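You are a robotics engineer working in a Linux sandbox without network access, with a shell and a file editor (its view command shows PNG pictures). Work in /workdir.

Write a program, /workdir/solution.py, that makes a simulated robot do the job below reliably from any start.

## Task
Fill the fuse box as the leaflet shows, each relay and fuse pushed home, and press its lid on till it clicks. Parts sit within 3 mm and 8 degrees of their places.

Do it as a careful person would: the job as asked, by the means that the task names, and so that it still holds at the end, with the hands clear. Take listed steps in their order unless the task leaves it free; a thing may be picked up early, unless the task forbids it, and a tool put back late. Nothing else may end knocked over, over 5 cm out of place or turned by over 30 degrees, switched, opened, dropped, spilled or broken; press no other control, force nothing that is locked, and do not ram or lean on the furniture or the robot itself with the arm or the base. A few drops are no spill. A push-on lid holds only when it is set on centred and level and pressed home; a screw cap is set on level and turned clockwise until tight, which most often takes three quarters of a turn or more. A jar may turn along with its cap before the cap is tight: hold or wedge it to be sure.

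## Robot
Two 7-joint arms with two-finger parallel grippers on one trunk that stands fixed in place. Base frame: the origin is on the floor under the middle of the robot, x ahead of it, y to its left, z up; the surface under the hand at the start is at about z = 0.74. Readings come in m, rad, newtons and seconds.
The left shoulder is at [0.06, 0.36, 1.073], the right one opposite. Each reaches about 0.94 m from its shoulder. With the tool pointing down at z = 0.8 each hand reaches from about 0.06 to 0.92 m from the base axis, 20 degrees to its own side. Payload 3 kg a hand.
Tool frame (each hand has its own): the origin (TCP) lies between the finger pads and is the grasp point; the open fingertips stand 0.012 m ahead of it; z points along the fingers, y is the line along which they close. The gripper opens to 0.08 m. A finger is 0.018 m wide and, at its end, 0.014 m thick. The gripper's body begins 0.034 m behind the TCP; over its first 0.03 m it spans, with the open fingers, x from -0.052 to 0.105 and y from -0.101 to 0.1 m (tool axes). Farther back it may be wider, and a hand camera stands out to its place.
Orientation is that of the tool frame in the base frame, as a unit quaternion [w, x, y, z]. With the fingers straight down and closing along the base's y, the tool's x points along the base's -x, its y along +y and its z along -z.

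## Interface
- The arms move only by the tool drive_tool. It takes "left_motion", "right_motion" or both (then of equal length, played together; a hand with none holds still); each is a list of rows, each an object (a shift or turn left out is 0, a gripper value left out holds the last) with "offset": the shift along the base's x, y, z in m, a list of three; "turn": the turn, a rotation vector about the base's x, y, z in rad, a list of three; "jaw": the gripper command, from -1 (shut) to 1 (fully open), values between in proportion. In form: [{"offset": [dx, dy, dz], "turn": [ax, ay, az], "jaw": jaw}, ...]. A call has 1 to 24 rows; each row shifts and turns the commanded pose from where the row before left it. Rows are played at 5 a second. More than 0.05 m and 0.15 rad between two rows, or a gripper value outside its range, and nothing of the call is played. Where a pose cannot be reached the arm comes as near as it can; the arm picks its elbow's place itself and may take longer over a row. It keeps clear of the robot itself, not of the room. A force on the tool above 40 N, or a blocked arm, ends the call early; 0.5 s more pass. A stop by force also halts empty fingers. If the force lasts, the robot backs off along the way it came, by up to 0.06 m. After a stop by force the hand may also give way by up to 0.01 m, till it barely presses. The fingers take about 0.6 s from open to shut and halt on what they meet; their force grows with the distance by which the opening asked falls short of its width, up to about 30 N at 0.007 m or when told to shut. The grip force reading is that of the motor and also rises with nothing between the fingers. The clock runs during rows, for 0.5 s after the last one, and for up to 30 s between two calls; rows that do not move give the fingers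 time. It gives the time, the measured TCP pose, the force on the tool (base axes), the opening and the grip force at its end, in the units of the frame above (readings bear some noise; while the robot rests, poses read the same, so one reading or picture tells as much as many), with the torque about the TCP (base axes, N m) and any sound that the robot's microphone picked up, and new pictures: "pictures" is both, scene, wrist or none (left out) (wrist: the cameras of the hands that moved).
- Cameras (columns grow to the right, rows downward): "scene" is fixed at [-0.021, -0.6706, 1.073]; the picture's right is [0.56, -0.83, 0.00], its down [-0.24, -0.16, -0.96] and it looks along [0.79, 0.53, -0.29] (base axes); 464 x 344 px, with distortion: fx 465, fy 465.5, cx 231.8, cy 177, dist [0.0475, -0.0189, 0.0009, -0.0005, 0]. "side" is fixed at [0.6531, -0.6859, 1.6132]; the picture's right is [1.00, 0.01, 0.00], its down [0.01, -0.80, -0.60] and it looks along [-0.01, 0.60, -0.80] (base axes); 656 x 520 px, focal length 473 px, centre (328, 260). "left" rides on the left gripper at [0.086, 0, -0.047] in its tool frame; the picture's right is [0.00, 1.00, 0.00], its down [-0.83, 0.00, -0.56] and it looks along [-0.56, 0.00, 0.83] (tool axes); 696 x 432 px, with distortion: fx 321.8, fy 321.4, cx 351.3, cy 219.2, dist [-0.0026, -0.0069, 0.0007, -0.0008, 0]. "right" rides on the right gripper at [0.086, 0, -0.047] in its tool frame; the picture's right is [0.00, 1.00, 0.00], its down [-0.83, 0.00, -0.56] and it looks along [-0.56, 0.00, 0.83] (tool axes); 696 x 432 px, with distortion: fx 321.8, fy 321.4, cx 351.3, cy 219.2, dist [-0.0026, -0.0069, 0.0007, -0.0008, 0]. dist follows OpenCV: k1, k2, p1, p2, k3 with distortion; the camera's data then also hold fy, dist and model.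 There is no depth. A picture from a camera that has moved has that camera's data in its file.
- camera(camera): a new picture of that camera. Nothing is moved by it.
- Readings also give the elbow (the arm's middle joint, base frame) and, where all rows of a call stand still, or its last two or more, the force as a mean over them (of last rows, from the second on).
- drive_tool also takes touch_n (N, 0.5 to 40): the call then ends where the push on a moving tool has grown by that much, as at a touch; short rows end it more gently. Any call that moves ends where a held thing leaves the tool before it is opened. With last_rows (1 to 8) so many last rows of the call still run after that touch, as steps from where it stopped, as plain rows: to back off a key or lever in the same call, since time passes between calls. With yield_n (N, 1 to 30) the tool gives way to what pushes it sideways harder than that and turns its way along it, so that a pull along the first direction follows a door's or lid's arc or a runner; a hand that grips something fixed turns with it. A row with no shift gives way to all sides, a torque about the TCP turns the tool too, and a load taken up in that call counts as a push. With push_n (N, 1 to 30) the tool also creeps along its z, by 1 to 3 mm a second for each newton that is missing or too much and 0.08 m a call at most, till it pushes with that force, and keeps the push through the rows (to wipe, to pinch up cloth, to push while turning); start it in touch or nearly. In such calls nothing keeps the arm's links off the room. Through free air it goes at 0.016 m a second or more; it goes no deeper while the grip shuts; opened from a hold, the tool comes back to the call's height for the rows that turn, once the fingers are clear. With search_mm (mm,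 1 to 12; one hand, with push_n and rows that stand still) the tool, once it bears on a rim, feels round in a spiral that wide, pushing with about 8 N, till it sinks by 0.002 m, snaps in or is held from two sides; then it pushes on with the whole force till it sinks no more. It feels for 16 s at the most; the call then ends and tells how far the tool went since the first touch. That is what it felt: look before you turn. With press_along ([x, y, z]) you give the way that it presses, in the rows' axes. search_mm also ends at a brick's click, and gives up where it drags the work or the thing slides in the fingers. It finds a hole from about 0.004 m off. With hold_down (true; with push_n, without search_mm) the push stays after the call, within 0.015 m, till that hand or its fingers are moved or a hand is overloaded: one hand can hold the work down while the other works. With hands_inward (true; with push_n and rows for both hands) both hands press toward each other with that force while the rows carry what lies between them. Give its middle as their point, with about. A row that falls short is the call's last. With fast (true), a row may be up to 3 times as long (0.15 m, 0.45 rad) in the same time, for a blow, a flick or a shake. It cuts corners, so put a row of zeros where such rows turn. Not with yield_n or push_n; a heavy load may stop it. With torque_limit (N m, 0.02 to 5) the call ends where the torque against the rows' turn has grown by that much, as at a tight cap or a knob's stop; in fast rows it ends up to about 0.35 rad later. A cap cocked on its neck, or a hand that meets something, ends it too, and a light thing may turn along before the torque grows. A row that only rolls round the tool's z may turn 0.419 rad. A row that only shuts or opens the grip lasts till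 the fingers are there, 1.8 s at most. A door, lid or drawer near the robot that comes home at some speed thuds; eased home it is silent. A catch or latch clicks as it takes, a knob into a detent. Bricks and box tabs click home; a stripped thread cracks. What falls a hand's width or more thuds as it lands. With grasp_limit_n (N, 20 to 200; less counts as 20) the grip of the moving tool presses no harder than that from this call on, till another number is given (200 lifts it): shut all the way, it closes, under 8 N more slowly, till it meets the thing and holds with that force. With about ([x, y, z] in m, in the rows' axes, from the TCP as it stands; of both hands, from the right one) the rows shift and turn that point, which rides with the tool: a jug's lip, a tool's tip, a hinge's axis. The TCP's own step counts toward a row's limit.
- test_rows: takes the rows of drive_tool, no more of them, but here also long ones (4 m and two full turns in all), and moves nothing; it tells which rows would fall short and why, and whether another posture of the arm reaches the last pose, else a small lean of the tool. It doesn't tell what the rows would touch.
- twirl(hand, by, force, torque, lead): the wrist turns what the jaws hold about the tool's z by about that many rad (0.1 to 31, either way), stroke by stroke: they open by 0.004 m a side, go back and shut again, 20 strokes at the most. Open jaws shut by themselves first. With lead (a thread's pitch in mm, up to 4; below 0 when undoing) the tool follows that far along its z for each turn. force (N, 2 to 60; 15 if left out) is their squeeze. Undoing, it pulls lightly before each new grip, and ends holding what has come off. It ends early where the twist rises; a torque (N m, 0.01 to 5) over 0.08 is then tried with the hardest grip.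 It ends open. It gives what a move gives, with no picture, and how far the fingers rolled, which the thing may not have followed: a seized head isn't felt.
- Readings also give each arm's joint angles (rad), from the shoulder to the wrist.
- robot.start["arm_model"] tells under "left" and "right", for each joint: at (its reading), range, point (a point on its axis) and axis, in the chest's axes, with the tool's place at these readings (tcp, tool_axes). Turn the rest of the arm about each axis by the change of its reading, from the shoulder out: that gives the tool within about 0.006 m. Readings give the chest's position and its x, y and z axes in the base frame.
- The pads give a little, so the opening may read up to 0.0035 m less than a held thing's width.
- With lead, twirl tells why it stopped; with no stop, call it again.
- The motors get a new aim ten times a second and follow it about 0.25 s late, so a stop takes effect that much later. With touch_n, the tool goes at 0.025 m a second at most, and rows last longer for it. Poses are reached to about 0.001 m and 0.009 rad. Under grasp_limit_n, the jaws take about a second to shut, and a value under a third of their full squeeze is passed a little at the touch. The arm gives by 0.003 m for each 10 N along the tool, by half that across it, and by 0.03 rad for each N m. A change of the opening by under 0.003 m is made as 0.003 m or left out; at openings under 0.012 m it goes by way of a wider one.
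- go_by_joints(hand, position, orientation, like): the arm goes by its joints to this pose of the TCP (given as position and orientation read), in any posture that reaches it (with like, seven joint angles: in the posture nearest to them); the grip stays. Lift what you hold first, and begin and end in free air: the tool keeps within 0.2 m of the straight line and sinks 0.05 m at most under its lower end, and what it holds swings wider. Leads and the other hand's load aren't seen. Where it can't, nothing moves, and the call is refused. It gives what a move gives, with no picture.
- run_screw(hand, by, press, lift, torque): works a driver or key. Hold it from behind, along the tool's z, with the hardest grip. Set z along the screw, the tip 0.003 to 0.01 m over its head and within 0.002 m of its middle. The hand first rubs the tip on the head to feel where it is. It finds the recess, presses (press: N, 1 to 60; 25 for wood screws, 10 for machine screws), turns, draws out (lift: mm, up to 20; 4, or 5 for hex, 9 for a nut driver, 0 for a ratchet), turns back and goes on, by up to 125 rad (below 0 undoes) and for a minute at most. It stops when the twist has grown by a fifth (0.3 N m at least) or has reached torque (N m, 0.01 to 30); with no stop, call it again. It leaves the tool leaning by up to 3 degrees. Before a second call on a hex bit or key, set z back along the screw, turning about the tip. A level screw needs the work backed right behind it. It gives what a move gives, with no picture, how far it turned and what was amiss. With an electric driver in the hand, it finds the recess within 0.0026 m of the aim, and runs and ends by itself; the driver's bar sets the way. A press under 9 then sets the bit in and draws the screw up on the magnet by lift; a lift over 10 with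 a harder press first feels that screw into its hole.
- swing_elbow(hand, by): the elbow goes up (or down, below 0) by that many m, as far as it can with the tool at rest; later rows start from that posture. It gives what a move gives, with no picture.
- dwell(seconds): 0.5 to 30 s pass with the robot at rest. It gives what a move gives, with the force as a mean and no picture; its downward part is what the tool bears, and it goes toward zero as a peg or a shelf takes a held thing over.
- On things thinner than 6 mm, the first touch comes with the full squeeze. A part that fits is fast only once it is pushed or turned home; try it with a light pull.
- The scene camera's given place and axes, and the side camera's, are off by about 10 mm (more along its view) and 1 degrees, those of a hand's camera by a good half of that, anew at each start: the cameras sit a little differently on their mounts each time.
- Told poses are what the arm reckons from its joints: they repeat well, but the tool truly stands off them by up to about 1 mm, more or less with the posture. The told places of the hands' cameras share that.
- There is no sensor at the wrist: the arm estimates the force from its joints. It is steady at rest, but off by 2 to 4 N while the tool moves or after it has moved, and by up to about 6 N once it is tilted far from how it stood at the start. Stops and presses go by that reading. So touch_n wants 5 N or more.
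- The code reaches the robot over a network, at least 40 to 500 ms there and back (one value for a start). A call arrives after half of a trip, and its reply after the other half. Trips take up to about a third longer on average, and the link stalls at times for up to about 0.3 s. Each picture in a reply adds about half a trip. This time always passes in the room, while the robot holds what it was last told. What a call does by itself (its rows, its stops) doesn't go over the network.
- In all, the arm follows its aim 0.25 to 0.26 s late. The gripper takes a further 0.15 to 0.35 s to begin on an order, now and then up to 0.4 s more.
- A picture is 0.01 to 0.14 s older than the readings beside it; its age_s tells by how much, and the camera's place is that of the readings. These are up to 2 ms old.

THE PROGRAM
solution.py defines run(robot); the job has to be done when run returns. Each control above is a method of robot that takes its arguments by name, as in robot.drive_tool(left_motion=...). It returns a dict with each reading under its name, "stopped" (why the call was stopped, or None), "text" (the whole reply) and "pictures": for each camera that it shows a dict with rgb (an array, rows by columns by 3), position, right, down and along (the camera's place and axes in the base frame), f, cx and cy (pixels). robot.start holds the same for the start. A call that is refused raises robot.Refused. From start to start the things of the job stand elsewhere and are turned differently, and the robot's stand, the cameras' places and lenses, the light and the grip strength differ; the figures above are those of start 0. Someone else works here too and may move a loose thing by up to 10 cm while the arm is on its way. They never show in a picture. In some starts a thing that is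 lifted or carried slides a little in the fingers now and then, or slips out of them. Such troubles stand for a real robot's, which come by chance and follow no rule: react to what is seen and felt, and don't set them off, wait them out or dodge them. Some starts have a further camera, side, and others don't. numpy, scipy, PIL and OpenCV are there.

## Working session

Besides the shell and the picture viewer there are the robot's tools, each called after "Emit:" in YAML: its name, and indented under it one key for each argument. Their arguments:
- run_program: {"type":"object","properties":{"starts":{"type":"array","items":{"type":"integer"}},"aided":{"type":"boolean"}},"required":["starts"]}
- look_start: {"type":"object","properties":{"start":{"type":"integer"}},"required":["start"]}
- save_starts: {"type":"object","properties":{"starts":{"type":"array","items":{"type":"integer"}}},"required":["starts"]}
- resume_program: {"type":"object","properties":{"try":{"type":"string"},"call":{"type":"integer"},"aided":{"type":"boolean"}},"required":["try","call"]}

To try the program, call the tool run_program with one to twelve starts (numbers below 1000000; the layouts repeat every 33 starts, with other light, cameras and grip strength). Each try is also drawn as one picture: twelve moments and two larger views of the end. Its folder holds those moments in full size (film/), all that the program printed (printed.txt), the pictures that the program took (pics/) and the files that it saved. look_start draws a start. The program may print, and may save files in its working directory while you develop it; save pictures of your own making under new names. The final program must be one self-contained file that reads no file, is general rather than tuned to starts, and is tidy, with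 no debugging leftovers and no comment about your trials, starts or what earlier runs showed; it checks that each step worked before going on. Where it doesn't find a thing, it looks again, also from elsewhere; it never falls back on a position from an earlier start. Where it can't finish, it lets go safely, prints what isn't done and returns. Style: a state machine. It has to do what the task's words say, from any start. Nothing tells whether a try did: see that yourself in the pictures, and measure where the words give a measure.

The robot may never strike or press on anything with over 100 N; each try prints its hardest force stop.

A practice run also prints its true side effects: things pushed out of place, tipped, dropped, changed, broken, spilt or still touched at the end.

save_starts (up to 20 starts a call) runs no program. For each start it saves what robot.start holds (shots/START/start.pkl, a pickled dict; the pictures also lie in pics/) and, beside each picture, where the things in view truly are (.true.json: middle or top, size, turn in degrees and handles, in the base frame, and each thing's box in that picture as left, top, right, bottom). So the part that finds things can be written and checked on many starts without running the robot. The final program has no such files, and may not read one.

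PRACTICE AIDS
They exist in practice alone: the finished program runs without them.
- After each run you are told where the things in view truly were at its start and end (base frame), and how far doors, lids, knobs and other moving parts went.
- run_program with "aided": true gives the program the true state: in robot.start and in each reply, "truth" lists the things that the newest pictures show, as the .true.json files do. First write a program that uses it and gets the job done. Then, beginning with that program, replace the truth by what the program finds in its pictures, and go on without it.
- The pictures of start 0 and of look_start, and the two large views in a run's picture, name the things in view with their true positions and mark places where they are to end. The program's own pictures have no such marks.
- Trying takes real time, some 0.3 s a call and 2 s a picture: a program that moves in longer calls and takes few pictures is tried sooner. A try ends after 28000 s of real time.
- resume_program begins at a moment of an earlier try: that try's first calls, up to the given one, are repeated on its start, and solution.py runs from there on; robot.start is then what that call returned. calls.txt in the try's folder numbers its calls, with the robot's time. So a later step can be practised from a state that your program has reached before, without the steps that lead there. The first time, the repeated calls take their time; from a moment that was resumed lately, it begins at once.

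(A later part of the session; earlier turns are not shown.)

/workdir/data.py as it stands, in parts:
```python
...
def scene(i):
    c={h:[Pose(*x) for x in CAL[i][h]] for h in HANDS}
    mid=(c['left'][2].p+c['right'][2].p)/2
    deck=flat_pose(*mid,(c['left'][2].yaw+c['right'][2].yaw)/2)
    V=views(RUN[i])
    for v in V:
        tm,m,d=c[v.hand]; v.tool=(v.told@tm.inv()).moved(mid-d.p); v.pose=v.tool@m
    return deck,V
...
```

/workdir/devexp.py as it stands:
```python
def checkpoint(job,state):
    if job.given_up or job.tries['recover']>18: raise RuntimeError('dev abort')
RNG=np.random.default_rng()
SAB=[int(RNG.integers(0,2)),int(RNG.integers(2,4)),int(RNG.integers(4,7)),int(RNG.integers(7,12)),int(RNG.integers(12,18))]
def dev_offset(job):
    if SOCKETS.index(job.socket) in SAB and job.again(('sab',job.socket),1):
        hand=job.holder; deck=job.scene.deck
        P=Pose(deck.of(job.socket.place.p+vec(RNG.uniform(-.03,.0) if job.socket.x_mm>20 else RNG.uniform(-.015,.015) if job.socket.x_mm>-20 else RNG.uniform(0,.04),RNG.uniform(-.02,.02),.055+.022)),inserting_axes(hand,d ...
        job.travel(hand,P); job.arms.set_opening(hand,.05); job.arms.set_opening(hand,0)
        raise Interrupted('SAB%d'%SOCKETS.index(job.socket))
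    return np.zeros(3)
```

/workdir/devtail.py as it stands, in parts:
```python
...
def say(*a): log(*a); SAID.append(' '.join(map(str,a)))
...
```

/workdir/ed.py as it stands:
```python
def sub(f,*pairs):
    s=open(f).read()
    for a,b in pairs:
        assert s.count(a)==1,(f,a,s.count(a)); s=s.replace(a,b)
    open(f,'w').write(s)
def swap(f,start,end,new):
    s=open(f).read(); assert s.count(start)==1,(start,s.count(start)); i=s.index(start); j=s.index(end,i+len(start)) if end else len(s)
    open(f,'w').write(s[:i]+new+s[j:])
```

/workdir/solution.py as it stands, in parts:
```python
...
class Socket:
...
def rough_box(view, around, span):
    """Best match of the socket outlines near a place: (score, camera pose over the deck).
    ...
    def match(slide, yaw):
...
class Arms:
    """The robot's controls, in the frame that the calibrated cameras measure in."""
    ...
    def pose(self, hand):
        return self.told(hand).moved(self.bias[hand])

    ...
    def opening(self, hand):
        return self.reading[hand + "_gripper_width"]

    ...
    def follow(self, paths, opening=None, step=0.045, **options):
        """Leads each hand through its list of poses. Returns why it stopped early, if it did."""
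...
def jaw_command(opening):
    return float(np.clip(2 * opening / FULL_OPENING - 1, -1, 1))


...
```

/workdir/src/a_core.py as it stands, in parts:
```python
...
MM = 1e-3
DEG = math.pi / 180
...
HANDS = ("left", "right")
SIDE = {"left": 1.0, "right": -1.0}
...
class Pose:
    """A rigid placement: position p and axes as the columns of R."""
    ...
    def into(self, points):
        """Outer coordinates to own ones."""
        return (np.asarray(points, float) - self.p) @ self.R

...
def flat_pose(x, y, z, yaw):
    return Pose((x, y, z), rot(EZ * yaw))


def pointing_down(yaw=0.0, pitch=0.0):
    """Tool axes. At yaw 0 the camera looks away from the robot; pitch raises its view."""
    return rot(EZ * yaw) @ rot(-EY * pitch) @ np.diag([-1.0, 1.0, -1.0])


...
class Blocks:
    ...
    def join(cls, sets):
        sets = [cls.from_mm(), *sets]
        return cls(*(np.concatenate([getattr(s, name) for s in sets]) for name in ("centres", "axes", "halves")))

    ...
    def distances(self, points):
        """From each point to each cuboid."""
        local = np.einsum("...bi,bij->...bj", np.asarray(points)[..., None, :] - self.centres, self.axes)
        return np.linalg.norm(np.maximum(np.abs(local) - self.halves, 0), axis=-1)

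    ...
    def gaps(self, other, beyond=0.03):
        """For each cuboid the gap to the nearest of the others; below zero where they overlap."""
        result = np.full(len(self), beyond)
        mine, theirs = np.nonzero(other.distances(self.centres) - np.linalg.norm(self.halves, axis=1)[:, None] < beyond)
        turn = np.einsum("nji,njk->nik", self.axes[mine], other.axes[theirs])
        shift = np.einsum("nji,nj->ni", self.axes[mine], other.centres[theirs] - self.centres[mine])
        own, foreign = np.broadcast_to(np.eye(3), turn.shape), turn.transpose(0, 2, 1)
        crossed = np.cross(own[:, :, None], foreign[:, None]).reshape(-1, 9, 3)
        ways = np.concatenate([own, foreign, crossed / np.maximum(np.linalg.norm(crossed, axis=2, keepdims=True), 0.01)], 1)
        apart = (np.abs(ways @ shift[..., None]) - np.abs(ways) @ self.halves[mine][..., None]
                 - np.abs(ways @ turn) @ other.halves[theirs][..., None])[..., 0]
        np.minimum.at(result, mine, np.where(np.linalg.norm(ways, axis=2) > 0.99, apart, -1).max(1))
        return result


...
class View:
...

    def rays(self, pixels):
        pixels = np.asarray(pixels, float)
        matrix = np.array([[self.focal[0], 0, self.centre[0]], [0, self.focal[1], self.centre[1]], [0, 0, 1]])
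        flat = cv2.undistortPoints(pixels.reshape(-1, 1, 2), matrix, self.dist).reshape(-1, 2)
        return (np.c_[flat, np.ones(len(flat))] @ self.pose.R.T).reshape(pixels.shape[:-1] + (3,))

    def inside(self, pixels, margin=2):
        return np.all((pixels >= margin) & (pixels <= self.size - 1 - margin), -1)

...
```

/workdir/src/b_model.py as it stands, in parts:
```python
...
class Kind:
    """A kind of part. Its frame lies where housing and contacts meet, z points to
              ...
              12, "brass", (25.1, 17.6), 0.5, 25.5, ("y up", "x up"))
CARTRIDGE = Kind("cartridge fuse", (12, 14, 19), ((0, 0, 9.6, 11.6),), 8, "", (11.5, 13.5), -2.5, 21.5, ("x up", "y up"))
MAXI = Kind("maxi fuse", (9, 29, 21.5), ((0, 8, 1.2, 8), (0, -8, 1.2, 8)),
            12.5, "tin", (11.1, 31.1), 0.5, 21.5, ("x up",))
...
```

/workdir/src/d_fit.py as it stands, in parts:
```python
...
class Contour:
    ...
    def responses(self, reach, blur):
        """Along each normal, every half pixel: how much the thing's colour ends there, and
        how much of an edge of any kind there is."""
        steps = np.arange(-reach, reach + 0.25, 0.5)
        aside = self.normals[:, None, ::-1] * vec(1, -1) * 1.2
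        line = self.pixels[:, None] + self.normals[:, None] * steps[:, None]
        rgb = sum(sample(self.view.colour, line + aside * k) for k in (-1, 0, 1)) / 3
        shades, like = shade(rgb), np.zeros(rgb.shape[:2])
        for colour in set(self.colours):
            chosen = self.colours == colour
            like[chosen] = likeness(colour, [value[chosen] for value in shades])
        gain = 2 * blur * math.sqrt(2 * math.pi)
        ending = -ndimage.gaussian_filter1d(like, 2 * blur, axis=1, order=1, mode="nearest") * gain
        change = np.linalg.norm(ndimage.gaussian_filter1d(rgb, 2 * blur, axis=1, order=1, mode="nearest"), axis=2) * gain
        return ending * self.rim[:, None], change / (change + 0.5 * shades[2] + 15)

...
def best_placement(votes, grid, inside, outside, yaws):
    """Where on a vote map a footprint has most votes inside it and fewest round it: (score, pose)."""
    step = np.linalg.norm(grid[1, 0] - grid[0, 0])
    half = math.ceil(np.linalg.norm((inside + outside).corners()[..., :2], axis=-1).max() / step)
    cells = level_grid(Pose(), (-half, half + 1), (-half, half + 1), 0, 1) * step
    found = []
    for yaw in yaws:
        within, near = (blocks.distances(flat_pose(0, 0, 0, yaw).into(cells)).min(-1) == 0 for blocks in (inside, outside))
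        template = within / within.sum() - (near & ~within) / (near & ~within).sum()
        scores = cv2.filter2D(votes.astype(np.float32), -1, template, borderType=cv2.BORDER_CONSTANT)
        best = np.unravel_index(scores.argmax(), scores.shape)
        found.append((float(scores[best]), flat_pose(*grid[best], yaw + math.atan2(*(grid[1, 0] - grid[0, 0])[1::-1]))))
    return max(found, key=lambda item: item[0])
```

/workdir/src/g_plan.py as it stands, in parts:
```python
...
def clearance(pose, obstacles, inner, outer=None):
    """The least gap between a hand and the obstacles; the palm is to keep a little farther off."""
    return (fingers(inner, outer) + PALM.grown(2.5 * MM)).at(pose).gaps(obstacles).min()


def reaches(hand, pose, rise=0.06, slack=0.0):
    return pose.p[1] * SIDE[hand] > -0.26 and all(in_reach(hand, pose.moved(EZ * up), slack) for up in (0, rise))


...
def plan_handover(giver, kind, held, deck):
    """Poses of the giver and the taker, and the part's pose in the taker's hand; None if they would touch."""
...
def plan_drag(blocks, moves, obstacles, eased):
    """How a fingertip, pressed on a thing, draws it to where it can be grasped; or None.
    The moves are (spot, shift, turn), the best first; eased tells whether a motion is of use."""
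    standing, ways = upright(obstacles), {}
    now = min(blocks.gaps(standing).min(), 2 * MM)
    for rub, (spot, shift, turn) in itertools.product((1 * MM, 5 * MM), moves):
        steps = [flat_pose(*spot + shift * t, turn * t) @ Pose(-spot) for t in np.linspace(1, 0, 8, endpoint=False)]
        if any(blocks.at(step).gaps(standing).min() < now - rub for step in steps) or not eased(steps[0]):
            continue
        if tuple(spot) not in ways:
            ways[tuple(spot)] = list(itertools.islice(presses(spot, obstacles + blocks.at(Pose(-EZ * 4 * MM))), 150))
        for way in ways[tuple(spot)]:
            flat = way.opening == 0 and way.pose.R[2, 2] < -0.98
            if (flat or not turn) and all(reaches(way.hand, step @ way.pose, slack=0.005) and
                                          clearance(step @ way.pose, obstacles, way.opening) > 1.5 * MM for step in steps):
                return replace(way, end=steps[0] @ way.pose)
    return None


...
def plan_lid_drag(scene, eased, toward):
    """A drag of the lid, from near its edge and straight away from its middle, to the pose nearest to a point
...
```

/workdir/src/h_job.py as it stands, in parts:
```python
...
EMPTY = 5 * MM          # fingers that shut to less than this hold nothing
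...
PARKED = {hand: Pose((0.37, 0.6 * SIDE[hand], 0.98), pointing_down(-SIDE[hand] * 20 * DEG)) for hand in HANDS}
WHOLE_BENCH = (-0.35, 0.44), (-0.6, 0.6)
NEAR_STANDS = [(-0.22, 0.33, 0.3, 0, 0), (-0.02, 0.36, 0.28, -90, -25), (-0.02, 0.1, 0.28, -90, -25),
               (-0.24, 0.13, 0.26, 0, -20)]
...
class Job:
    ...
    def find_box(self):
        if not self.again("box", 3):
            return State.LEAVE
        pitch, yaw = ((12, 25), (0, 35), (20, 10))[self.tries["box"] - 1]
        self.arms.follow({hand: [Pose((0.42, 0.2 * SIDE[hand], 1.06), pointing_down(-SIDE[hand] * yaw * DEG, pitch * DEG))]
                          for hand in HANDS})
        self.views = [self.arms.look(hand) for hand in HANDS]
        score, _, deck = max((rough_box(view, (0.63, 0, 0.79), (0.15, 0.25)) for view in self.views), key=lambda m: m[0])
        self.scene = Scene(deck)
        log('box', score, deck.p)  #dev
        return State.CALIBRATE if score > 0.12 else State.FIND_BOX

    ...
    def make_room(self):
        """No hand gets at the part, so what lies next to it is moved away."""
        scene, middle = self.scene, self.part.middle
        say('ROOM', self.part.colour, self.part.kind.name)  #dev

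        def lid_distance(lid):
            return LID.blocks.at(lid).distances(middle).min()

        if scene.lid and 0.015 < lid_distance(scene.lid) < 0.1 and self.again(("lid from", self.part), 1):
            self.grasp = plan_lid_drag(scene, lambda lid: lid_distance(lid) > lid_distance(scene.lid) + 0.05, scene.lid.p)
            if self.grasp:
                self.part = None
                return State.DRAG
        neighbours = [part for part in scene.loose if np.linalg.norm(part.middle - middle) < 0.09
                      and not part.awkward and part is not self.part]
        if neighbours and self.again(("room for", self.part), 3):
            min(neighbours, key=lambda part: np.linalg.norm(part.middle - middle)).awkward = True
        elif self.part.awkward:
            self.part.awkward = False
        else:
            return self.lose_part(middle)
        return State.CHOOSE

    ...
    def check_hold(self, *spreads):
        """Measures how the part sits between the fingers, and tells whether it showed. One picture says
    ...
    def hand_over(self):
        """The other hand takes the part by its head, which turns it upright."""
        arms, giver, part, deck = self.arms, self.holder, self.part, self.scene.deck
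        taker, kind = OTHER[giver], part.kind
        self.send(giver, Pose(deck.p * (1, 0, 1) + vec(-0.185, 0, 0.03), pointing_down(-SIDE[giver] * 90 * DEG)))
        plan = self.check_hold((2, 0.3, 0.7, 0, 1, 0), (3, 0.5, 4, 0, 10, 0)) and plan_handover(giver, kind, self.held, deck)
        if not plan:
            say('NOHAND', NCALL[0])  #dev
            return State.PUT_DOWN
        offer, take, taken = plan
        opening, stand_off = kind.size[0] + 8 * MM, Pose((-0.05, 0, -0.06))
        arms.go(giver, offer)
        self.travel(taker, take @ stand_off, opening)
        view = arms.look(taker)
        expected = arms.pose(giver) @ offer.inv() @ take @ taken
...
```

```bash
cd /workdir && python - <<'P'
from ed import *
sub('src/a_core.py',
("""        ways = np.concatenate([own, foreign, crossed / np.maximum(np.linalg.norm(crossed, axis=2, keepdims=True), 0.01)], 1)
""","""        crossed /= np.maximum(np.linalg.norm(crossed, axis=2, keepdims=True), 0.01)
        ways = np.concatenate([own, foreign, crossed], 1)
"""))
s=open('src/a_core.py').read()
i=s.index("    def rays(self, pixels):"); j=s.index("    def inside(self, pixels")
body=s[i:j]
s=s[:i]+''.join(l+'  #dev\n' for l in body.rstrip('\n').split('\n'))+'#dev\n'+s[j:]
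open('src/a_core.py','w').write(s)
sub('src/b_model.py',
('''CARTRIDGE = Kind("cartridge fuse", (12, 14, 19), ((0, 0, 9.6, 11.6),), 8, "", (11.5, 13.5), -2.5, 21.5, ("x up", "y up"))''',
'''CARTRIDGE = Kind("cartridge fuse", (12, 14, 19), ((0, 0, 9.6, 11.6),),
                 8, "", (11.5, 13.5), -2.5, 21.5, ("x up", "y up"))'''))
sub('src/d_fit.py',
('''        change = np.linalg.norm(ndimage.gaussian_filter1d(rgb, 2 * blur, axis=1, order=1, mode="nearest"), axis=2) * gain
''','''        slope = ndimage.gaussian_filter1d(rgb, 2 * blur, axis=1, order=1, mode="nearest")
        change = np.linalg.norm(slope, axis=2) * gain
'''),
('''        within, near = (blocks.distances(flat_pose(0, 0, 0, yaw).into(cells)).min(-1) == 0 for blocks in (inside, outside))
''','''        turned = flat_pose(0, 0, 0, yaw).into(cells)
        within, near = (blocks.distances(turned).min(-1) == 0 for blocks in (inside, outside))
'''))
sub('src/g_plan.py',
('''            if (flat or not turn) and all(reaches(way.hand, step @ way.pose, slack=0.005) and
                                          clearance(step @ way.pose, obstacles, way.opening) > 1.5 * MM for step in steps):
''','''            poses = (step @ way.pose for step in steps)
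            if (flat or not turn) and all(reaches(way.hand, pose, slack=0.005)
                                          and clearance(pose, obstacles, way.opening) > 1.5 * MM for pose in poses):
'''))
sub('src/h_job.py',
('''        self.arms.follow({hand: [Pose((0.42, 0.2 * SIDE[hand], 1.06), pointing_down(-SIDE[hand] * yaw * DEG, pitch * DEG))]
                          for hand in HANDS})
''','''        self.arms.follow({hand: [Pose((0.42, 0.2 * side, 1.06), pointing_down(-side * yaw * DEG, pitch * DEG))]
                          for hand, side in SIDE.items()})
'''),
('''        score, _, deck = max((rough_box(view, (0.63, 0, 0.79), (0.15, 0.25)) for view in self.views), key=lambda m: m[0])
''','''        score, _, deck = max((rough_box(view, *WORK_AREA) for view in self.views), key=lambda match: match[0])
'''),
('''WHOLE_BENCH = (-0.35, 0.44), (-0.6, 0.6)
''','''WORK_AREA = (0.63, 0, 0.79), (0.15, 0.25)       # where the box is looked for: middle, and reach along x and y
WHOLE_BENCH = (-0.35, 0.44), (-0.6, 0.6)        # x and y from the middle of the box
'''),
('''            self.grasp = plan_lid_drag(scene, lambda lid: lid_distance(lid) > lid_distance(scene.lid) + 0.05, scene.lid.p)
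''','''            enough = lid_distance(scene.lid) + 0.05
            self.grasp = plan_lid_drag(scene, lambda lid: lid_distance(lid) > enough, scene.lid.p)
'''),
('''        plan = self.check_hold((2, 0.3, 0.7, 0, 1, 0), (3, 0.5, 4, 0, 10, 0)) and plan_handover(giver, kind, self.held, deck)
''','''        shown = self.check_hold((2, 0.3, 0.7, 0, 1, 0), (3, 0.5, 4, 0, 10, 0))
        plan = shown and plan_handover(giver, kind, self.held, deck)
'''))
P
./build.sh final; awk 'length>120 {print FNR": "$0}' solution.py; grep -n "rays" solution.py
cat > devexp_rand.py <<'E'
JOB=[None]
def checkpoint(job,state):
    JOB[0]=job; JOB.append(state)
    if job.given_up or job.tries['recover']>26: raise RuntimeError('dev abort')
RNG=np.random.default_rng()
_play2=Arms.play
NS=[0,0]
def play2(self,motions,**o):
    job=JOB[0]; h=job and job.holder
    if h and list(motions)==[h] and not o and len(motions[h])>=2 and self.opening(h)>EMPTY and JOB[-1].name not in('RECOVER','LEAVE'):
        rows=[dict(r) for r in motions[h]]
        moving=sum(np.linalg.norm(r.get('offset',[0,0,0])) for r in rows)>0.03
        lid=job.part is None
        if moving and NS[lid]<(2 if lid else 12) and RNG.random()<(0.12*len(rows)/3 if lid else 0.011*len(rows)):
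            NS[lid]+=1
            k=int(RNG.integers(0,max(len(rows)-1,1))); rows=rows[:k+3]
            rows[k]['jaw']=jaw_command(self.opening(h)+0.014)
            _play2(self,{h:rows}); p=(self.pose(h).p*1e3).round().astype(int).tolist()
            _play2(self,{h:[{}]*3})
            _play2(self,{h:[{'jaw':-1}]})
            say('SAB',job.part.colour+job.part.kind.name[:3] if job.part else 'lid',p)
            return 'sab'
    return _play2(self,motions,**o)
Arms.play=play2
E
cp devexp_rand.py devexp.py && ./build.sh
```

```text
2137 solution.py
2245 solution.py
```

Emit:
run_program:
  starts: [33,38,44,50,56,62]

```text
start 33: the program ran to its end; ended at 2560 s after 1284 calls; force stops 0; side effects: none; picture: runs/022_start33/film.png
truly, at the start (base frame, m): square relay middle [0.673, 0.345, 0.754], turned -75.0 degrees; square relay middle [0.764, -0.128, 0.754], turned -171.0 degrees; square relay middle [0.738, 0.312, 0.754], turned 68.0 degrees; square relay middle [0.785, 0.008, 0.754], turned -113.0 degrees; narrow relay middle [0.786, 0.143, 0.748], turned -112.0 degrees; narrow relay middle [0.492, -0.003, 0.748], turned 152.0 degrees; narrow relay middle [0.696, 0.102, 0.752], turned -165.0 degrees; cartridge fuse middle [0.438, -0.225, 0.746], turned -131.0 degrees; cartridge fuse middle [0.503, -0.127, 0.746], turned 102.0 degrees; cartridge fuse middle [0.507, -0.22, 0.746], turned 65.0 degrees; cartridge fuse middle [0.756, -0.386, 0.746], turned -73.0 degrees; cartridge fuse middle [0.547, -0.311, 0.746], turned -68.0 degrees; maxi fuse middle [0.731, -0.466, 0.744], turned -91.0 degrees; maxi fuse middle [0.781, -0.2, 0.744], turned -99.0 degrees; maxi fuse middle [0.624, -0.205, 0.747], turned 90.0 degrees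; maxi fuse middle [0.658, -0.46, 0.744], turned 88.0 degrees
truly, at the end (base frame, m): square relay middle [0.679, -0.077, 0.798], turned 0.0 degrees; square relay middle [0.679, -0.023, 0.798], turned 180.0 degrees; square relay middle [0.679, 0.031, 0.798], turned 180.0 degrees; square relay middle [0.679, -0.131, 0.798], turned -180.0 degrees; narrow relay middle [0.635, 0.045, 0.798], turned 0.0 degrees; narrow relay middle [0.635, 0.016, 0.798], turned -180.0 degrees; narrow relay middle [0.635, -0.013, 0.798], turned 180.0 degrees; cartridge fuse middle [0.635, -0.046, 0.796], turned 180.0 degrees; cartridge fuse middle [0.635, -0.146, 0.796], turned -180.0 degrees; cartridge fuse middle [0.635, -0.096, 0.796], turned 180.0 degrees; cartridge fuse middle [0.635, -0.121, 0.796], turned 180.0 degrees; cartridge fuse middle [0.635, -0.071, 0.796], turned 0.0 degrees; maxi fuse middle [0.591, 0.04, 0.794], turned -180.0 degrees; maxi fuse middle [0.591, 0.004, 0.794], turned -180.0 degrees; maxi fuse middle [0.591, -0.104, 0.794], turned 0.0 degrees; maxi fuse middle [0.591, -0.068, 0.794], turned -180.0 degrees
All parts are pushed home and the lid is on.
seated 18 snaps 19 clock 2559.7 real 1789 DRAG max True [20.0 0.0] [20.0 -0.0] 20; SAB greenmax [440, -150, 841]; INT PUT_DOWN 73 sab; UNSEEN 114; SAB blacksqu [437, 201, 819]; INT HAND_OVER 181 sab; INT PICK 198 slip; DRAG squ True [-10.0 39.0] [-10.0 37.0] 22; SAB brownnar [451, 112, 869]; INT INSERT 424 sab; SAB pinkcar [470, 19, 869]; INT INSERT 548 sab; SAB greencar [473, 13, 875]; INT INSERT 612 sab; INT INSERT 724 slip; SAB yellowmax [464, 31, 848]; INT INSERT 917 sab; SAB greenmax [440, -239, 817]; INT PUT_DOWN 1027 sab; INT INSERT 1057 slip; SAB greenmax [465, 30, 836]; INT HAND_OVER 1077 sab; SAB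 orangemax [447, -45, 818]; INT HAND_OVER 1150 sab; DRAG None True [-90.0 -6.0] [-91.0 -6.0] 20; SAB lid [635, -49, 902]; INT SET_LID 1221 sab; LID True [0.500 0.200 -0.500]

start 38: the program ran to its end; ended at 1903 s after 1092 calls; force stops 0; side effects: none; picture: runs/022_start38/film.png
truly, at the start (base frame, m): square relay middle [0.462, 0.307, 0.754], turned -42.0 degrees; square relay middle [0.753, -0.002, 0.754], turned -175.0 degrees; square relay middle [0.722, 0.128, 0.754], turned 14.0 degrees; square relay middle [0.454, -0.04, 0.754], turned 17.0 degrees; narrow relay middle [0.753, 0.185, 0.748], turned -157.0 degrees; narrow relay middle [0.41, 0.06, 0.748], turned -117.0 degrees; narrow relay middle [0.481, 0.03, 0.752], turned 3.0 degrees; cartridge fuse middle [0.441, -0.096, 0.746], turned 37.0 degrees; cartridge fuse middle [0.598, -0.199, 0.746], turned -171.0 degrees; cartridge fuse middle [0.743, -0.066, 0.746], turned -17.0 degrees; cartridge fuse middle [0.557, -0.198, 0.747], turned -99.0 degrees; cartridge fuse middle [0.485, -0.438, 0.746], turned 26.0 degrees; maxi fuse middle [0.655, -0.459, 0.744], turned -92.0 degrees; maxi fuse middle [0.455, -0.371, 0.744], turned 99.0 degrees; maxi fuse middle [0.465, -0.21, 0.744], turned -130.0 degrees; maxi fuse middle [0.411, -0.183, 0.744], turned 0.0 degrees
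truly, at the end (base frame, m): square relay middle [0.629, -0.078, 0.798], turned -180.0 degrees; square relay middle [0.628, -0.132, 0.798], turned -180.0 degrees; square relay middle [0.629, 0.03, 0.798], turned -180.0 degrees; square relay middle [0.628, -0.024, 0.798], turned -180.0 degrees; narrow relay middle [0.584, 0.044, 0.798], turned -180.0 degrees; narrow relay middle [0.584, 0.016, 0.798], turned 0.0 degrees; narrow relay middle [0.584, -0.014, 0.798], turned 180.0 degrees; cartridge fuse middle [0.584, -0.122, 0.795], turned -180.0 degrees; cartridge fuse middle [0.584, -0.072, 0.796], turned -180.0 degrees; cartridge fuse middle [0.584, -0.096, 0.796], turned 0.0 degrees; cartridge fuse middle [0.584, -0.047, 0.796], turned -179.0 degrees; cartridge fuse middle [0.584, -0.147, 0.796], turned 0.0 degrees; maxi fuse middle [0.54, 0.039, 0.794], turned 180.0 degrees; maxi fuse middle [0.54, 0.003, 0.794], turned 180.0 degrees; maxi fuse middle [0.54, -0.104, 0.794], turned 0.0 degrees; maxi fuse middle [0.54, -0.069, 0.794], turned 180.0 degrees
All parts are pushed home and the lid is on.
seated 18 snaps 19 clock 1903.2 real 1577 DRAG car True [-56.0 -32.0] [-56.0 -32.0] 20; SAB bluenar [391, 181, 814]; INT PUT_DOWN 277 sab; UNSEEN 369; SAB bluenar [422, -27, 859]; INT INSERT 424 sab; BLOCKED 519; UNSEEN 522; SAB yellowcar [401, -22, 798]; INT PICK 598 sab; SAB yellowcar [452, -44, 847]; INT HAND_OVER 622 sab; SAB greencar [448, 13, 882]; INT INSERT 753 sab; SAB greenmax [429, 22, 862]; INT INSERT 955 sab; LID True [-0.600 -0.600 -0.300]

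start 44: the program ran to its end; ended at 2615 s after 1536 calls; force stops 2, the hardest at 40 N; side effects: none; picture: runs/022_start44/film.png
truly, at the start (base frame, m): square relay middle [0.359, 0.032, 0.754], turned 171.0 degrees; square relay middle [0.705, 0.056, 0.754], turned 154.0 degrees; square relay middle [0.702, 0.226, 0.754], turned -9.0 degrees; square relay middle [0.71, -0.116, 0.754], turned -107.0 degrees; narrow relay middle [0.49, 0.202, 0.748], turned 164.0 degrees; narrow relay middle [0.724, -0.058, 0.748], turned -101.0 degrees; narrow relay middle [0.414, 0.058, 0.748], turned -172.0 degrees; cartridge fuse middle [0.498, -0.317, 0.746], turned 26.0 degrees; cartridge fuse middle [0.427, -0.145, 0.746], turned 58.0 degrees; cartridge fuse middle [0.463, -0.268, 0.746], turned 52.0 degrees; cartridge fuse middle [0.834, -0.255, 0.746], turned -70.0 degrees; cartridge fuse middle [0.7, -0.242, 0.747], turned -41.0 degrees; maxi fuse middle [0.362, -0.209, 0.744], turned 142.0 degrees; maxi fuse middle [0.497, -0.501, 0.744], turned -116.0 degrees; maxi fuse middle [0.591, -0.256, 0.747], turned 90.0 degrees; maxi fuse middle [0.708, -0.175, 0.744], turned 166.0 degrees
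truly, at the end (base frame, m): square relay middle [0.629, -0.02, 0.798], turned -90.0 degrees; square relay middle [0.629, -0.074, 0.798], turned -180.0 degrees; square relay middle [0.629, -0.128, 0.798], turned -180.0 degrees; square relay middle [0.629, -0.182, 0.798], turned 90.0 degrees; narrow relay middle [0.585, -0.064, 0.798], turned 180.0 degrees; narrow relay middle [0.585, -0.035, 0.798], turned 0.0 degrees; narrow relay middle [0.585, -0.006, 0.798], turned -180.0 degrees; cartridge fuse middle [0.585, -0.172, 0.796], turned 180.0 degrees; cartridge fuse middle [0.585, -0.122, 0.796], turned 180.0 degrees; cartridge fuse middle [0.585, -0.147, 0.796], turned 180.0 degrees; cartridge fuse middle [0.585, -0.097, 0.796], turned 0.0 degrees; cartridge fuse middle [0.585, -0.197, 0.796], turned 180.0 degrees; maxi fuse middle [0.541, -0.011, 0.794], turned 180.0 degrees; maxi fuse middle [0.541, -0.047, 0.794], turned 0.0 degrees; maxi fuse middle [0.541, -0.155, 0.795], turned 180.0 degrees; maxi fuse middle [0.541, -0.119, 0.795], turned 180.0 degrees
All parts are pushed home and the lid is on.
seated 18 snaps 19 clock 2614.5 real 1927 DRAG car True [-35.0 -20.0] [-32.0 -20.0] 24; SAB blacksqu [413, -30, 847]; INT INSERT 88 sab; INT PICK 105 slip; SAB blacksqu [369, -74, 803]; INT PICK 148 sab; INT HAND_OVER 326 slip; SLID 429; SAB bluenar [441, -18, 875]; INT INSERT 475 sab; SAB bluenar [403, -34, 817]; INT PICK 496 sab; SAB pinkcar [431, 22, 865]; INT INSERT 582 sab; SAB pinkcar [442, -206, 816]; INT PUT_DOWN 601 sab; DRAG car True [14.0 14.0] [14.0 14.0] 20; SAB yellowcar [396, -111, 815]; INT PICK 760 sab; INT HAND_OVER 830 slip; SAB pinkcar [374, 558, 969]; INT PUT_DOWN 852 sab; DRAG car True [0.0 -40.0] [-1.000 -40.0] 24; SAB yellowmax [510, -29, 866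]; INT INSERT 1036 sab; SAB greenmax [399, -81, 818]; INT HAND_OVER 1126 sab; SAB bluemax [469, -180, 869]; INT PUT_DOWN 1177 sab; FOUND 1185 False [('blue', 'max', 0.93, [541, -178, 798], [1.0, 0.0, 0.1])]; EMPTY 1200; FOUND 1206 False [('blue', 'max', 0.92, [542, -170, 797], [1.0, 0.1, 0.1])]; EMPTY 1221; FOUND 1227 False [('blue', 'max', 0.91, [543, -174, 798], [1.0, 0.0, 0.0])]; EMPTY 1240; FOUND 1246 False [('blue', 'max', 0.91, [543, -174, 798], [1.0, 0.1, 0.1])]; EMPTY 1260; FOUND 1266 False [('blue', 'max', 0.93, [542, -165, 797], [1.0, -0.0, 0.1])]; DRAG max True [180.0 0.0] [35.0 -0.0] 21; SAB greenmax [396, -203, 815]; INT PICK 1347 sab; SAB lid [499, -268, 902]; INT SET_LID 1456 sab; SAB lid [536, -278, 901]; INT TAKE_LID 1478 sab; LID True [-0.400 0.800 -0.500]

start 50: the program ran to its end; ended at 2914 s after 1558 calls; force stops 1, the hardest at 40 N; side effects: none; picture: runs/022_start50/film.png
truly, at the start (base frame, m): square relay middle [0.611, 0.225, 0.754], turned 93.0 degrees; square relay middle [0.774, 0.223, 0.758], turned -52.0 degrees; square relay middle [0.836, 0.219, 0.754], turned 6.0 degrees; square relay middle [0.417, 0.133, 0.754], turned -13.0 degrees; narrow relay middle [0.581, 0.168, 0.75], turned -112.0 degrees; narrow relay middle [0.502, 0.197, 0.748], turned -16.0 degrees; narrow relay middle [0.816, 0.162, 0.748], turned 102.0 degrees; cartridge fuse middle [0.794, -0.135, 0.746], turned 93.0 degrees; cartridge fuse middle [0.636, -0.101, 0.75], turned -90.0 degrees; cartridge fuse middle [0.548, 0.098, 0.746], turned 24.0 degrees; cartridge fuse middle [0.861, -0.089, 0.746], turned 53.0 degrees; cartridge fuse middle [0.531, -0.222, 0.746], turned 49.0 degrees; maxi fuse middle [0.845, 0.042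, 0.744], turned 142.0 degrees; maxi fuse middle [0.828, 0.109, 0.744], turned -90.0 degrees; maxi fuse middle [0.604, -0.226, 0.744], turned 60.0 degrees; maxi fuse middle [0.62, -0.301, 0.747], turned 180.0 degrees
truly, at the end (base frame, m): square relay middle [0.73, 0.131, 0.798], turned 0.0 degrees; square relay middle [0.729, -0.031, 0.798], turned 180.0 degrees; square relay middle [0.729, 0.023, 0.798], turned 90.0 degrees; square relay middle [0.729, 0.077, 0.798], turned -180.0 degrees; narrow relay middle [0.686, 0.146, 0.798], turned 180.0 degrees; narrow relay middle [0.686, 0.116, 0.798], turned 180.0 degrees; narrow relay middle [0.685, 0.087, 0.798], turned 0.0 degrees; cartridge fuse middle [0.685, 0.054, 0.796], turned -180.0 degrees; cartridge fuse middle [0.685, -0.046, 0.795], turned 180.0 degrees; cartridge fuse middle [0.685, 0.004, 0.796], turned 180.0 degrees; cartridge fuse middle [0.685, -0.021, 0.796], turned 180.0 degrees; cartridge fuse middle [0.685, 0.029, 0.795], turned 180.0 degrees; maxi fuse middle [0.642, 0.14, 0.794], turned 180.0 degrees; maxi fuse middle [0.641, 0.104, 0.794], turned 180.0 degrees; maxi fuse middle [0.641, -0.004, 0.794], turned 0.0 degrees; maxi fuse middle [0.641, 0.032, 0.794], turned 180.0 degrees
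All parts are pushed home and the lid is on.
seated 18 snaps 19 clock 2913.7 real 2433 DRAG car True [-39.0 -10.0] [-39.0 -11.0] 24; DRAG car True [-11.0 22.0] [-11.0 23.0] 21; DRAG max True [-35.0 20.0] [-34.0 20.0] 26; DRAG max True [0.0 -20.0] [0.0 -20.0] 20; SAB blacksqu [626, 80, 861]; INT INSERT 179 sab; SAB blacksqu [694, 113, 868]; INT INSERT 217 sab; FOUND 225 False []; FOUNDALL 260 17 17 18 0.65; SAB blacksqu [459, 237, 835]; INT PUT_DOWN 272 sab; SAB blacksqu [498, 242, 820]; INT PICK 293 sab; SAB blacksqu [499, 48, 821]; INT HAND_OVER 318 sab; FOUNDALL 429 16 16 16 0.7; SAB blacksqu [494, 13, 819]; INT HAND_OVER 440 sab; FOUND 448 False [('black', 'squ', 0.59, [511, -18, 753], [0.0, 0.0, -1.0])]; SAB bluenar [523, -51, 850]; INT HAND_OVER 587 sab; SAB brownnar [503, 81, 818]; INT HAND_OVER 638 sab; SAB brownnar [652, 85, 868]; INT INSERT 674 sab; FOUND 683 False [('brown', 'nar', 0.79, [577, 22, 765], [-0.0, -0.0, 1.0])]; INT INSERT 733 slip; SAB pinkcar [708, -90, 821]; INT HAND_OVER 857 sab; SAB pinkcar [490, -90, 814]; INT PUT_DOWN 878 sab; SAB pinkcar [501, 1, 819]; INT HAND_OVER 898 sab; SLID 1068; NOHAND 1068; EMPTY 1169; INT INSERT 1251 slip; INT PICK 1382 slip; LID True [-0.200 1.100 0.500]

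start 56: the program ran to its end; ended at 2733 s after 1395 calls; force stops 1, the hardest at 40 N; side effects: none; picture: runs/022_start56/film.png
truly, at the start (base frame, m): square relay middle [0.576, 0.41, 0.755], turned 90.0 degrees; square relay middle [0.749, 0.223, 0.754], turned -158.0 degrees; square relay middle [0.711, 0.334, 0.754], turned 89.0 degrees; square relay middle [0.326, 0.119, 0.754], turned -135.0 degrees; narrow relay middle [0.703, 0.279, 0.748], turned -8.0 degrees; narrow relay middle [0.711, 0.431, 0.748], turned 84.0 degrees; narrow relay middle [0.733, 0.086, 0.748], turned -43.0 degrees; cartridge fuse middle [0.618, -0.342, 0.746], turned -95.0 degrees; cartridge fuse middle [0.476, -0.213, 0.746], turned 57.0 degrees; cartridge fuse middle [0.443, -0.309, 0.746], turned 136.0 degrees; cartridge fuse middle [0.57, -0.385, 0.746], turned 27.0 degrees; cartridge fuse middle [0.723, 0.031, 0.746], turned 24.0 degrees; maxi fuse middle [0.465, 0.047, 0.744], turned 6.0 degrees; maxi fuse middle [0.39, -0.062, 0.744], turned -9.0 degrees; maxi fuse middle [0.572, -0.106, 0.747], turned 90.0 degrees; maxi fuse middle [0.426, -0.142, 0.744], turned -80.0 degrees
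truly, at the end (base frame, m): square relay middle [0.629, 0.022, 0.798], turned -180.0 degrees; square relay middle [0.629, -0.032, 0.798], turned -180.0 degrees; square relay middle [0.629, 0.13, 0.798], turned 180.0 degrees; square relay middle [0.629, 0.076, 0.798], turned 180.0 degrees; narrow relay middle [0.585, 0.145, 0.798], turned 180.0 degrees; narrow relay middle [0.585, 0.115, 0.798], turned 180.0 degrees; narrow relay middle [0.585, 0.086, 0.798], turned -180.0 degrees; cartridge fuse middle [0.585, 0.053, 0.796], turned 0.0 degrees; cartridge fuse middle [0.585, 0.028, 0.796], turned 0.0 degrees; cartridge fuse middle [0.585, 0.003, 0.796], turned 0.0 degrees; cartridge fuse middle [0.585, -0.022, 0.795], turned -180.0 degrees; cartridge fuse middle [0.585, -0.047, 0.795], turned -180.0 degrees; maxi fuse middle [0.541, 0.139, 0.794], turned 180.0 degrees; maxi fuse middle [0.541, 0.103, 0.794], turned 180.0 degrees; maxi fuse middle [0.541, -0.005, 0.794], turned 180.0 degrees; maxi fuse middle [0.541, 0.032, 0.794], turned 0.0 degrees
All parts are pushed home and the lid is on.
seated 18 snaps 19 clock 2732.5 real 2035 SAB bluenar [556, 116, 866]; INT INSERT 223 sab; SAB bluenar [394, 2, 821]; INT HAND_OVER 244 sab; SAB brownnar [394, -430, 954]; INT INSERT 328 sab; SAB brownnar [434, 30, 838]; INT HAND_OVER 372 sab; SAB bluenar [559, 87, 871]; INT PUT_DOWN 447 sab; DRAG nar True [-20.0 0.0] [-19.0 -1.000] 22; INT INSERT 520 the force on the t; SAB pinkcar [543, 46, 865]; INT INSERT 616 sab; SAB greencar [482, -206, 814]; INT PICK 688 sab; SAB greencar [414, -30, 850]; INT INSERT 725 sab; SAB yellowcar [451, 12, 883]; INT INSERT 787 sab; SAB greencar [596, 76, 866]; INT PUT_DOWN 917 sab; DRAG car True [-28.0 28.0] [-28.0 28.0] 24; SAB redmax [401, 20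, 820]; INT HAND_OVER 1023 sab; SAB yellowmax [396, -39, 817]; INT HAND_OVER 1073 sab; INT INSERT 1187 slip; SAB lid [498, -118, 903]; INT SET_LID 1331 sab; LID True [-0.600 1.200 2.3]

start 62: the program ran to its end; ended at 2177 s after 1235 calls; force stops 1, the hardest at 40 N; side effects: none; picture: runs/022_start62/film.png
truly, at the start (base frame, m): square relay middle [0.47, 0.209, 0.754], turned -177.0 degrees; square relay middle [0.41, 0.378, 0.754], turned -57.0 degrees; square relay middle [0.74, 0.392, 0.754], turned 84.0 degrees; square relay middle [0.711, 0.09, 0.754], turned -62.0 degrees; narrow relay middle [0.681, 0.252, 0.748], turned 35.0 degrees; narrow relay middle [0.395, 0.046, 0.748], turned -23.0 degrees; narrow relay middle [0.746, 0.331, 0.748], turned -24.0 degrees; cartridge fuse middle [0.742, -0.022, 0.746], turned 45.0 degrees; cartridge fuse middle [0.501, -0.263, 0.746], turned -121.0 degrees; cartridge fuse middle [0.462, -0.337, 0.746], turned 156.0 degrees; cartridge fuse middle [0.403, -0.13, 0.746], turned -117.0 degrees; cartridge fuse middle [0.576, -0.307, 0.748], turned -80.0 degrees; maxi fuse middle [0.814, -0.104, 0.744], turned -117.0 degrees; maxi fuse middle [0.428, -0.203, 0.744], turned -124.0 degrees; maxi fuse middle [0.449, 0.085, 0.744], turned -166.0 degrees; maxi fuse middle [0.424, -0.043, 0.744], turned -151.0 degrees
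truly, at the end (base frame, m): square relay middle [0.629, 0.131, 0.798], turned -90.0 degrees; square relay middle [0.629, -0.031, 0.798], turned -180.0 degrees; square relay middle [0.629, 0.023, 0.798], turned 180.0 degrees; square relay middle [0.629, 0.077, 0.798], turned 180.0 degrees; narrow relay middle [0.585, 0.145, 0.798], turned 180.0 degrees; narrow relay middle [0.585, 0.116, 0.798], turned 0.0 degrees; narrow relay middle [0.585, 0.087, 0.798], turned 0.0 degrees; cartridge fuse middle [0.585, -0.021, 0.796], turned -179.0 degrees; cartridge fuse middle [0.585, 0.029, 0.796], turned 180.0 degrees; cartridge fuse middle [0.585, 0.004, 0.796], turned -180.0 degrees; cartridge fuse middle [0.585, 0.054, 0.796], turned 0.0 degrees; cartridge fuse middle [0.585, -0.046, 0.795], turned 180.0 degrees; maxi fuse middle [0.541, 0.14, 0.794], turned 180.0 degrees; maxi fuse middle [0.541, 0.104, 0.794], turned 180.0 degrees; maxi fuse middle [0.541, 0.068, 0.794], turned 180.0 degrees; maxi fuse middle [0.541, 0.032, 0.794], turned 180.0 degrees
All parts are pushed home and the lid is on.
seated 18 snaps 19 clock 2176.7 real 1670 SAB bluenar [690, 243, 821]; INT PICK 57 sab; SAB blacksqu [441, 129, 819]; INT HAND_OVER 75 sab; SAB blacksqu [420, 63, 821]; INT HAND_OVER 93 sab; DRAG nar True [20.0 0.0] [20.0 -0.0] 20; SAB bluenar [429, -24, 862]; INT INSERT 328 sab; SAB bluenar [456, 278, 815]; INT PUT_DOWN 411 sab; SAB bluenar [460, 52, 849]; INT HAND_OVER 452 sab; SAB pinkcar [452, 11, 884]; INT INSERT 563 sab; SAB greencar [416, 29, 851]; INT INSERT 644 sab; SAB pinkcar [739, -26, 814]; INT PICK 748 sab; SAB pinkcar [743, -24, 797]; INT PICK 768 sab; SAB bluemax [409, -20, 817]; INT HAND_OVER 1004 sab; EMPTY 1020; LID True [-1.100 1.000 -1.400]
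```

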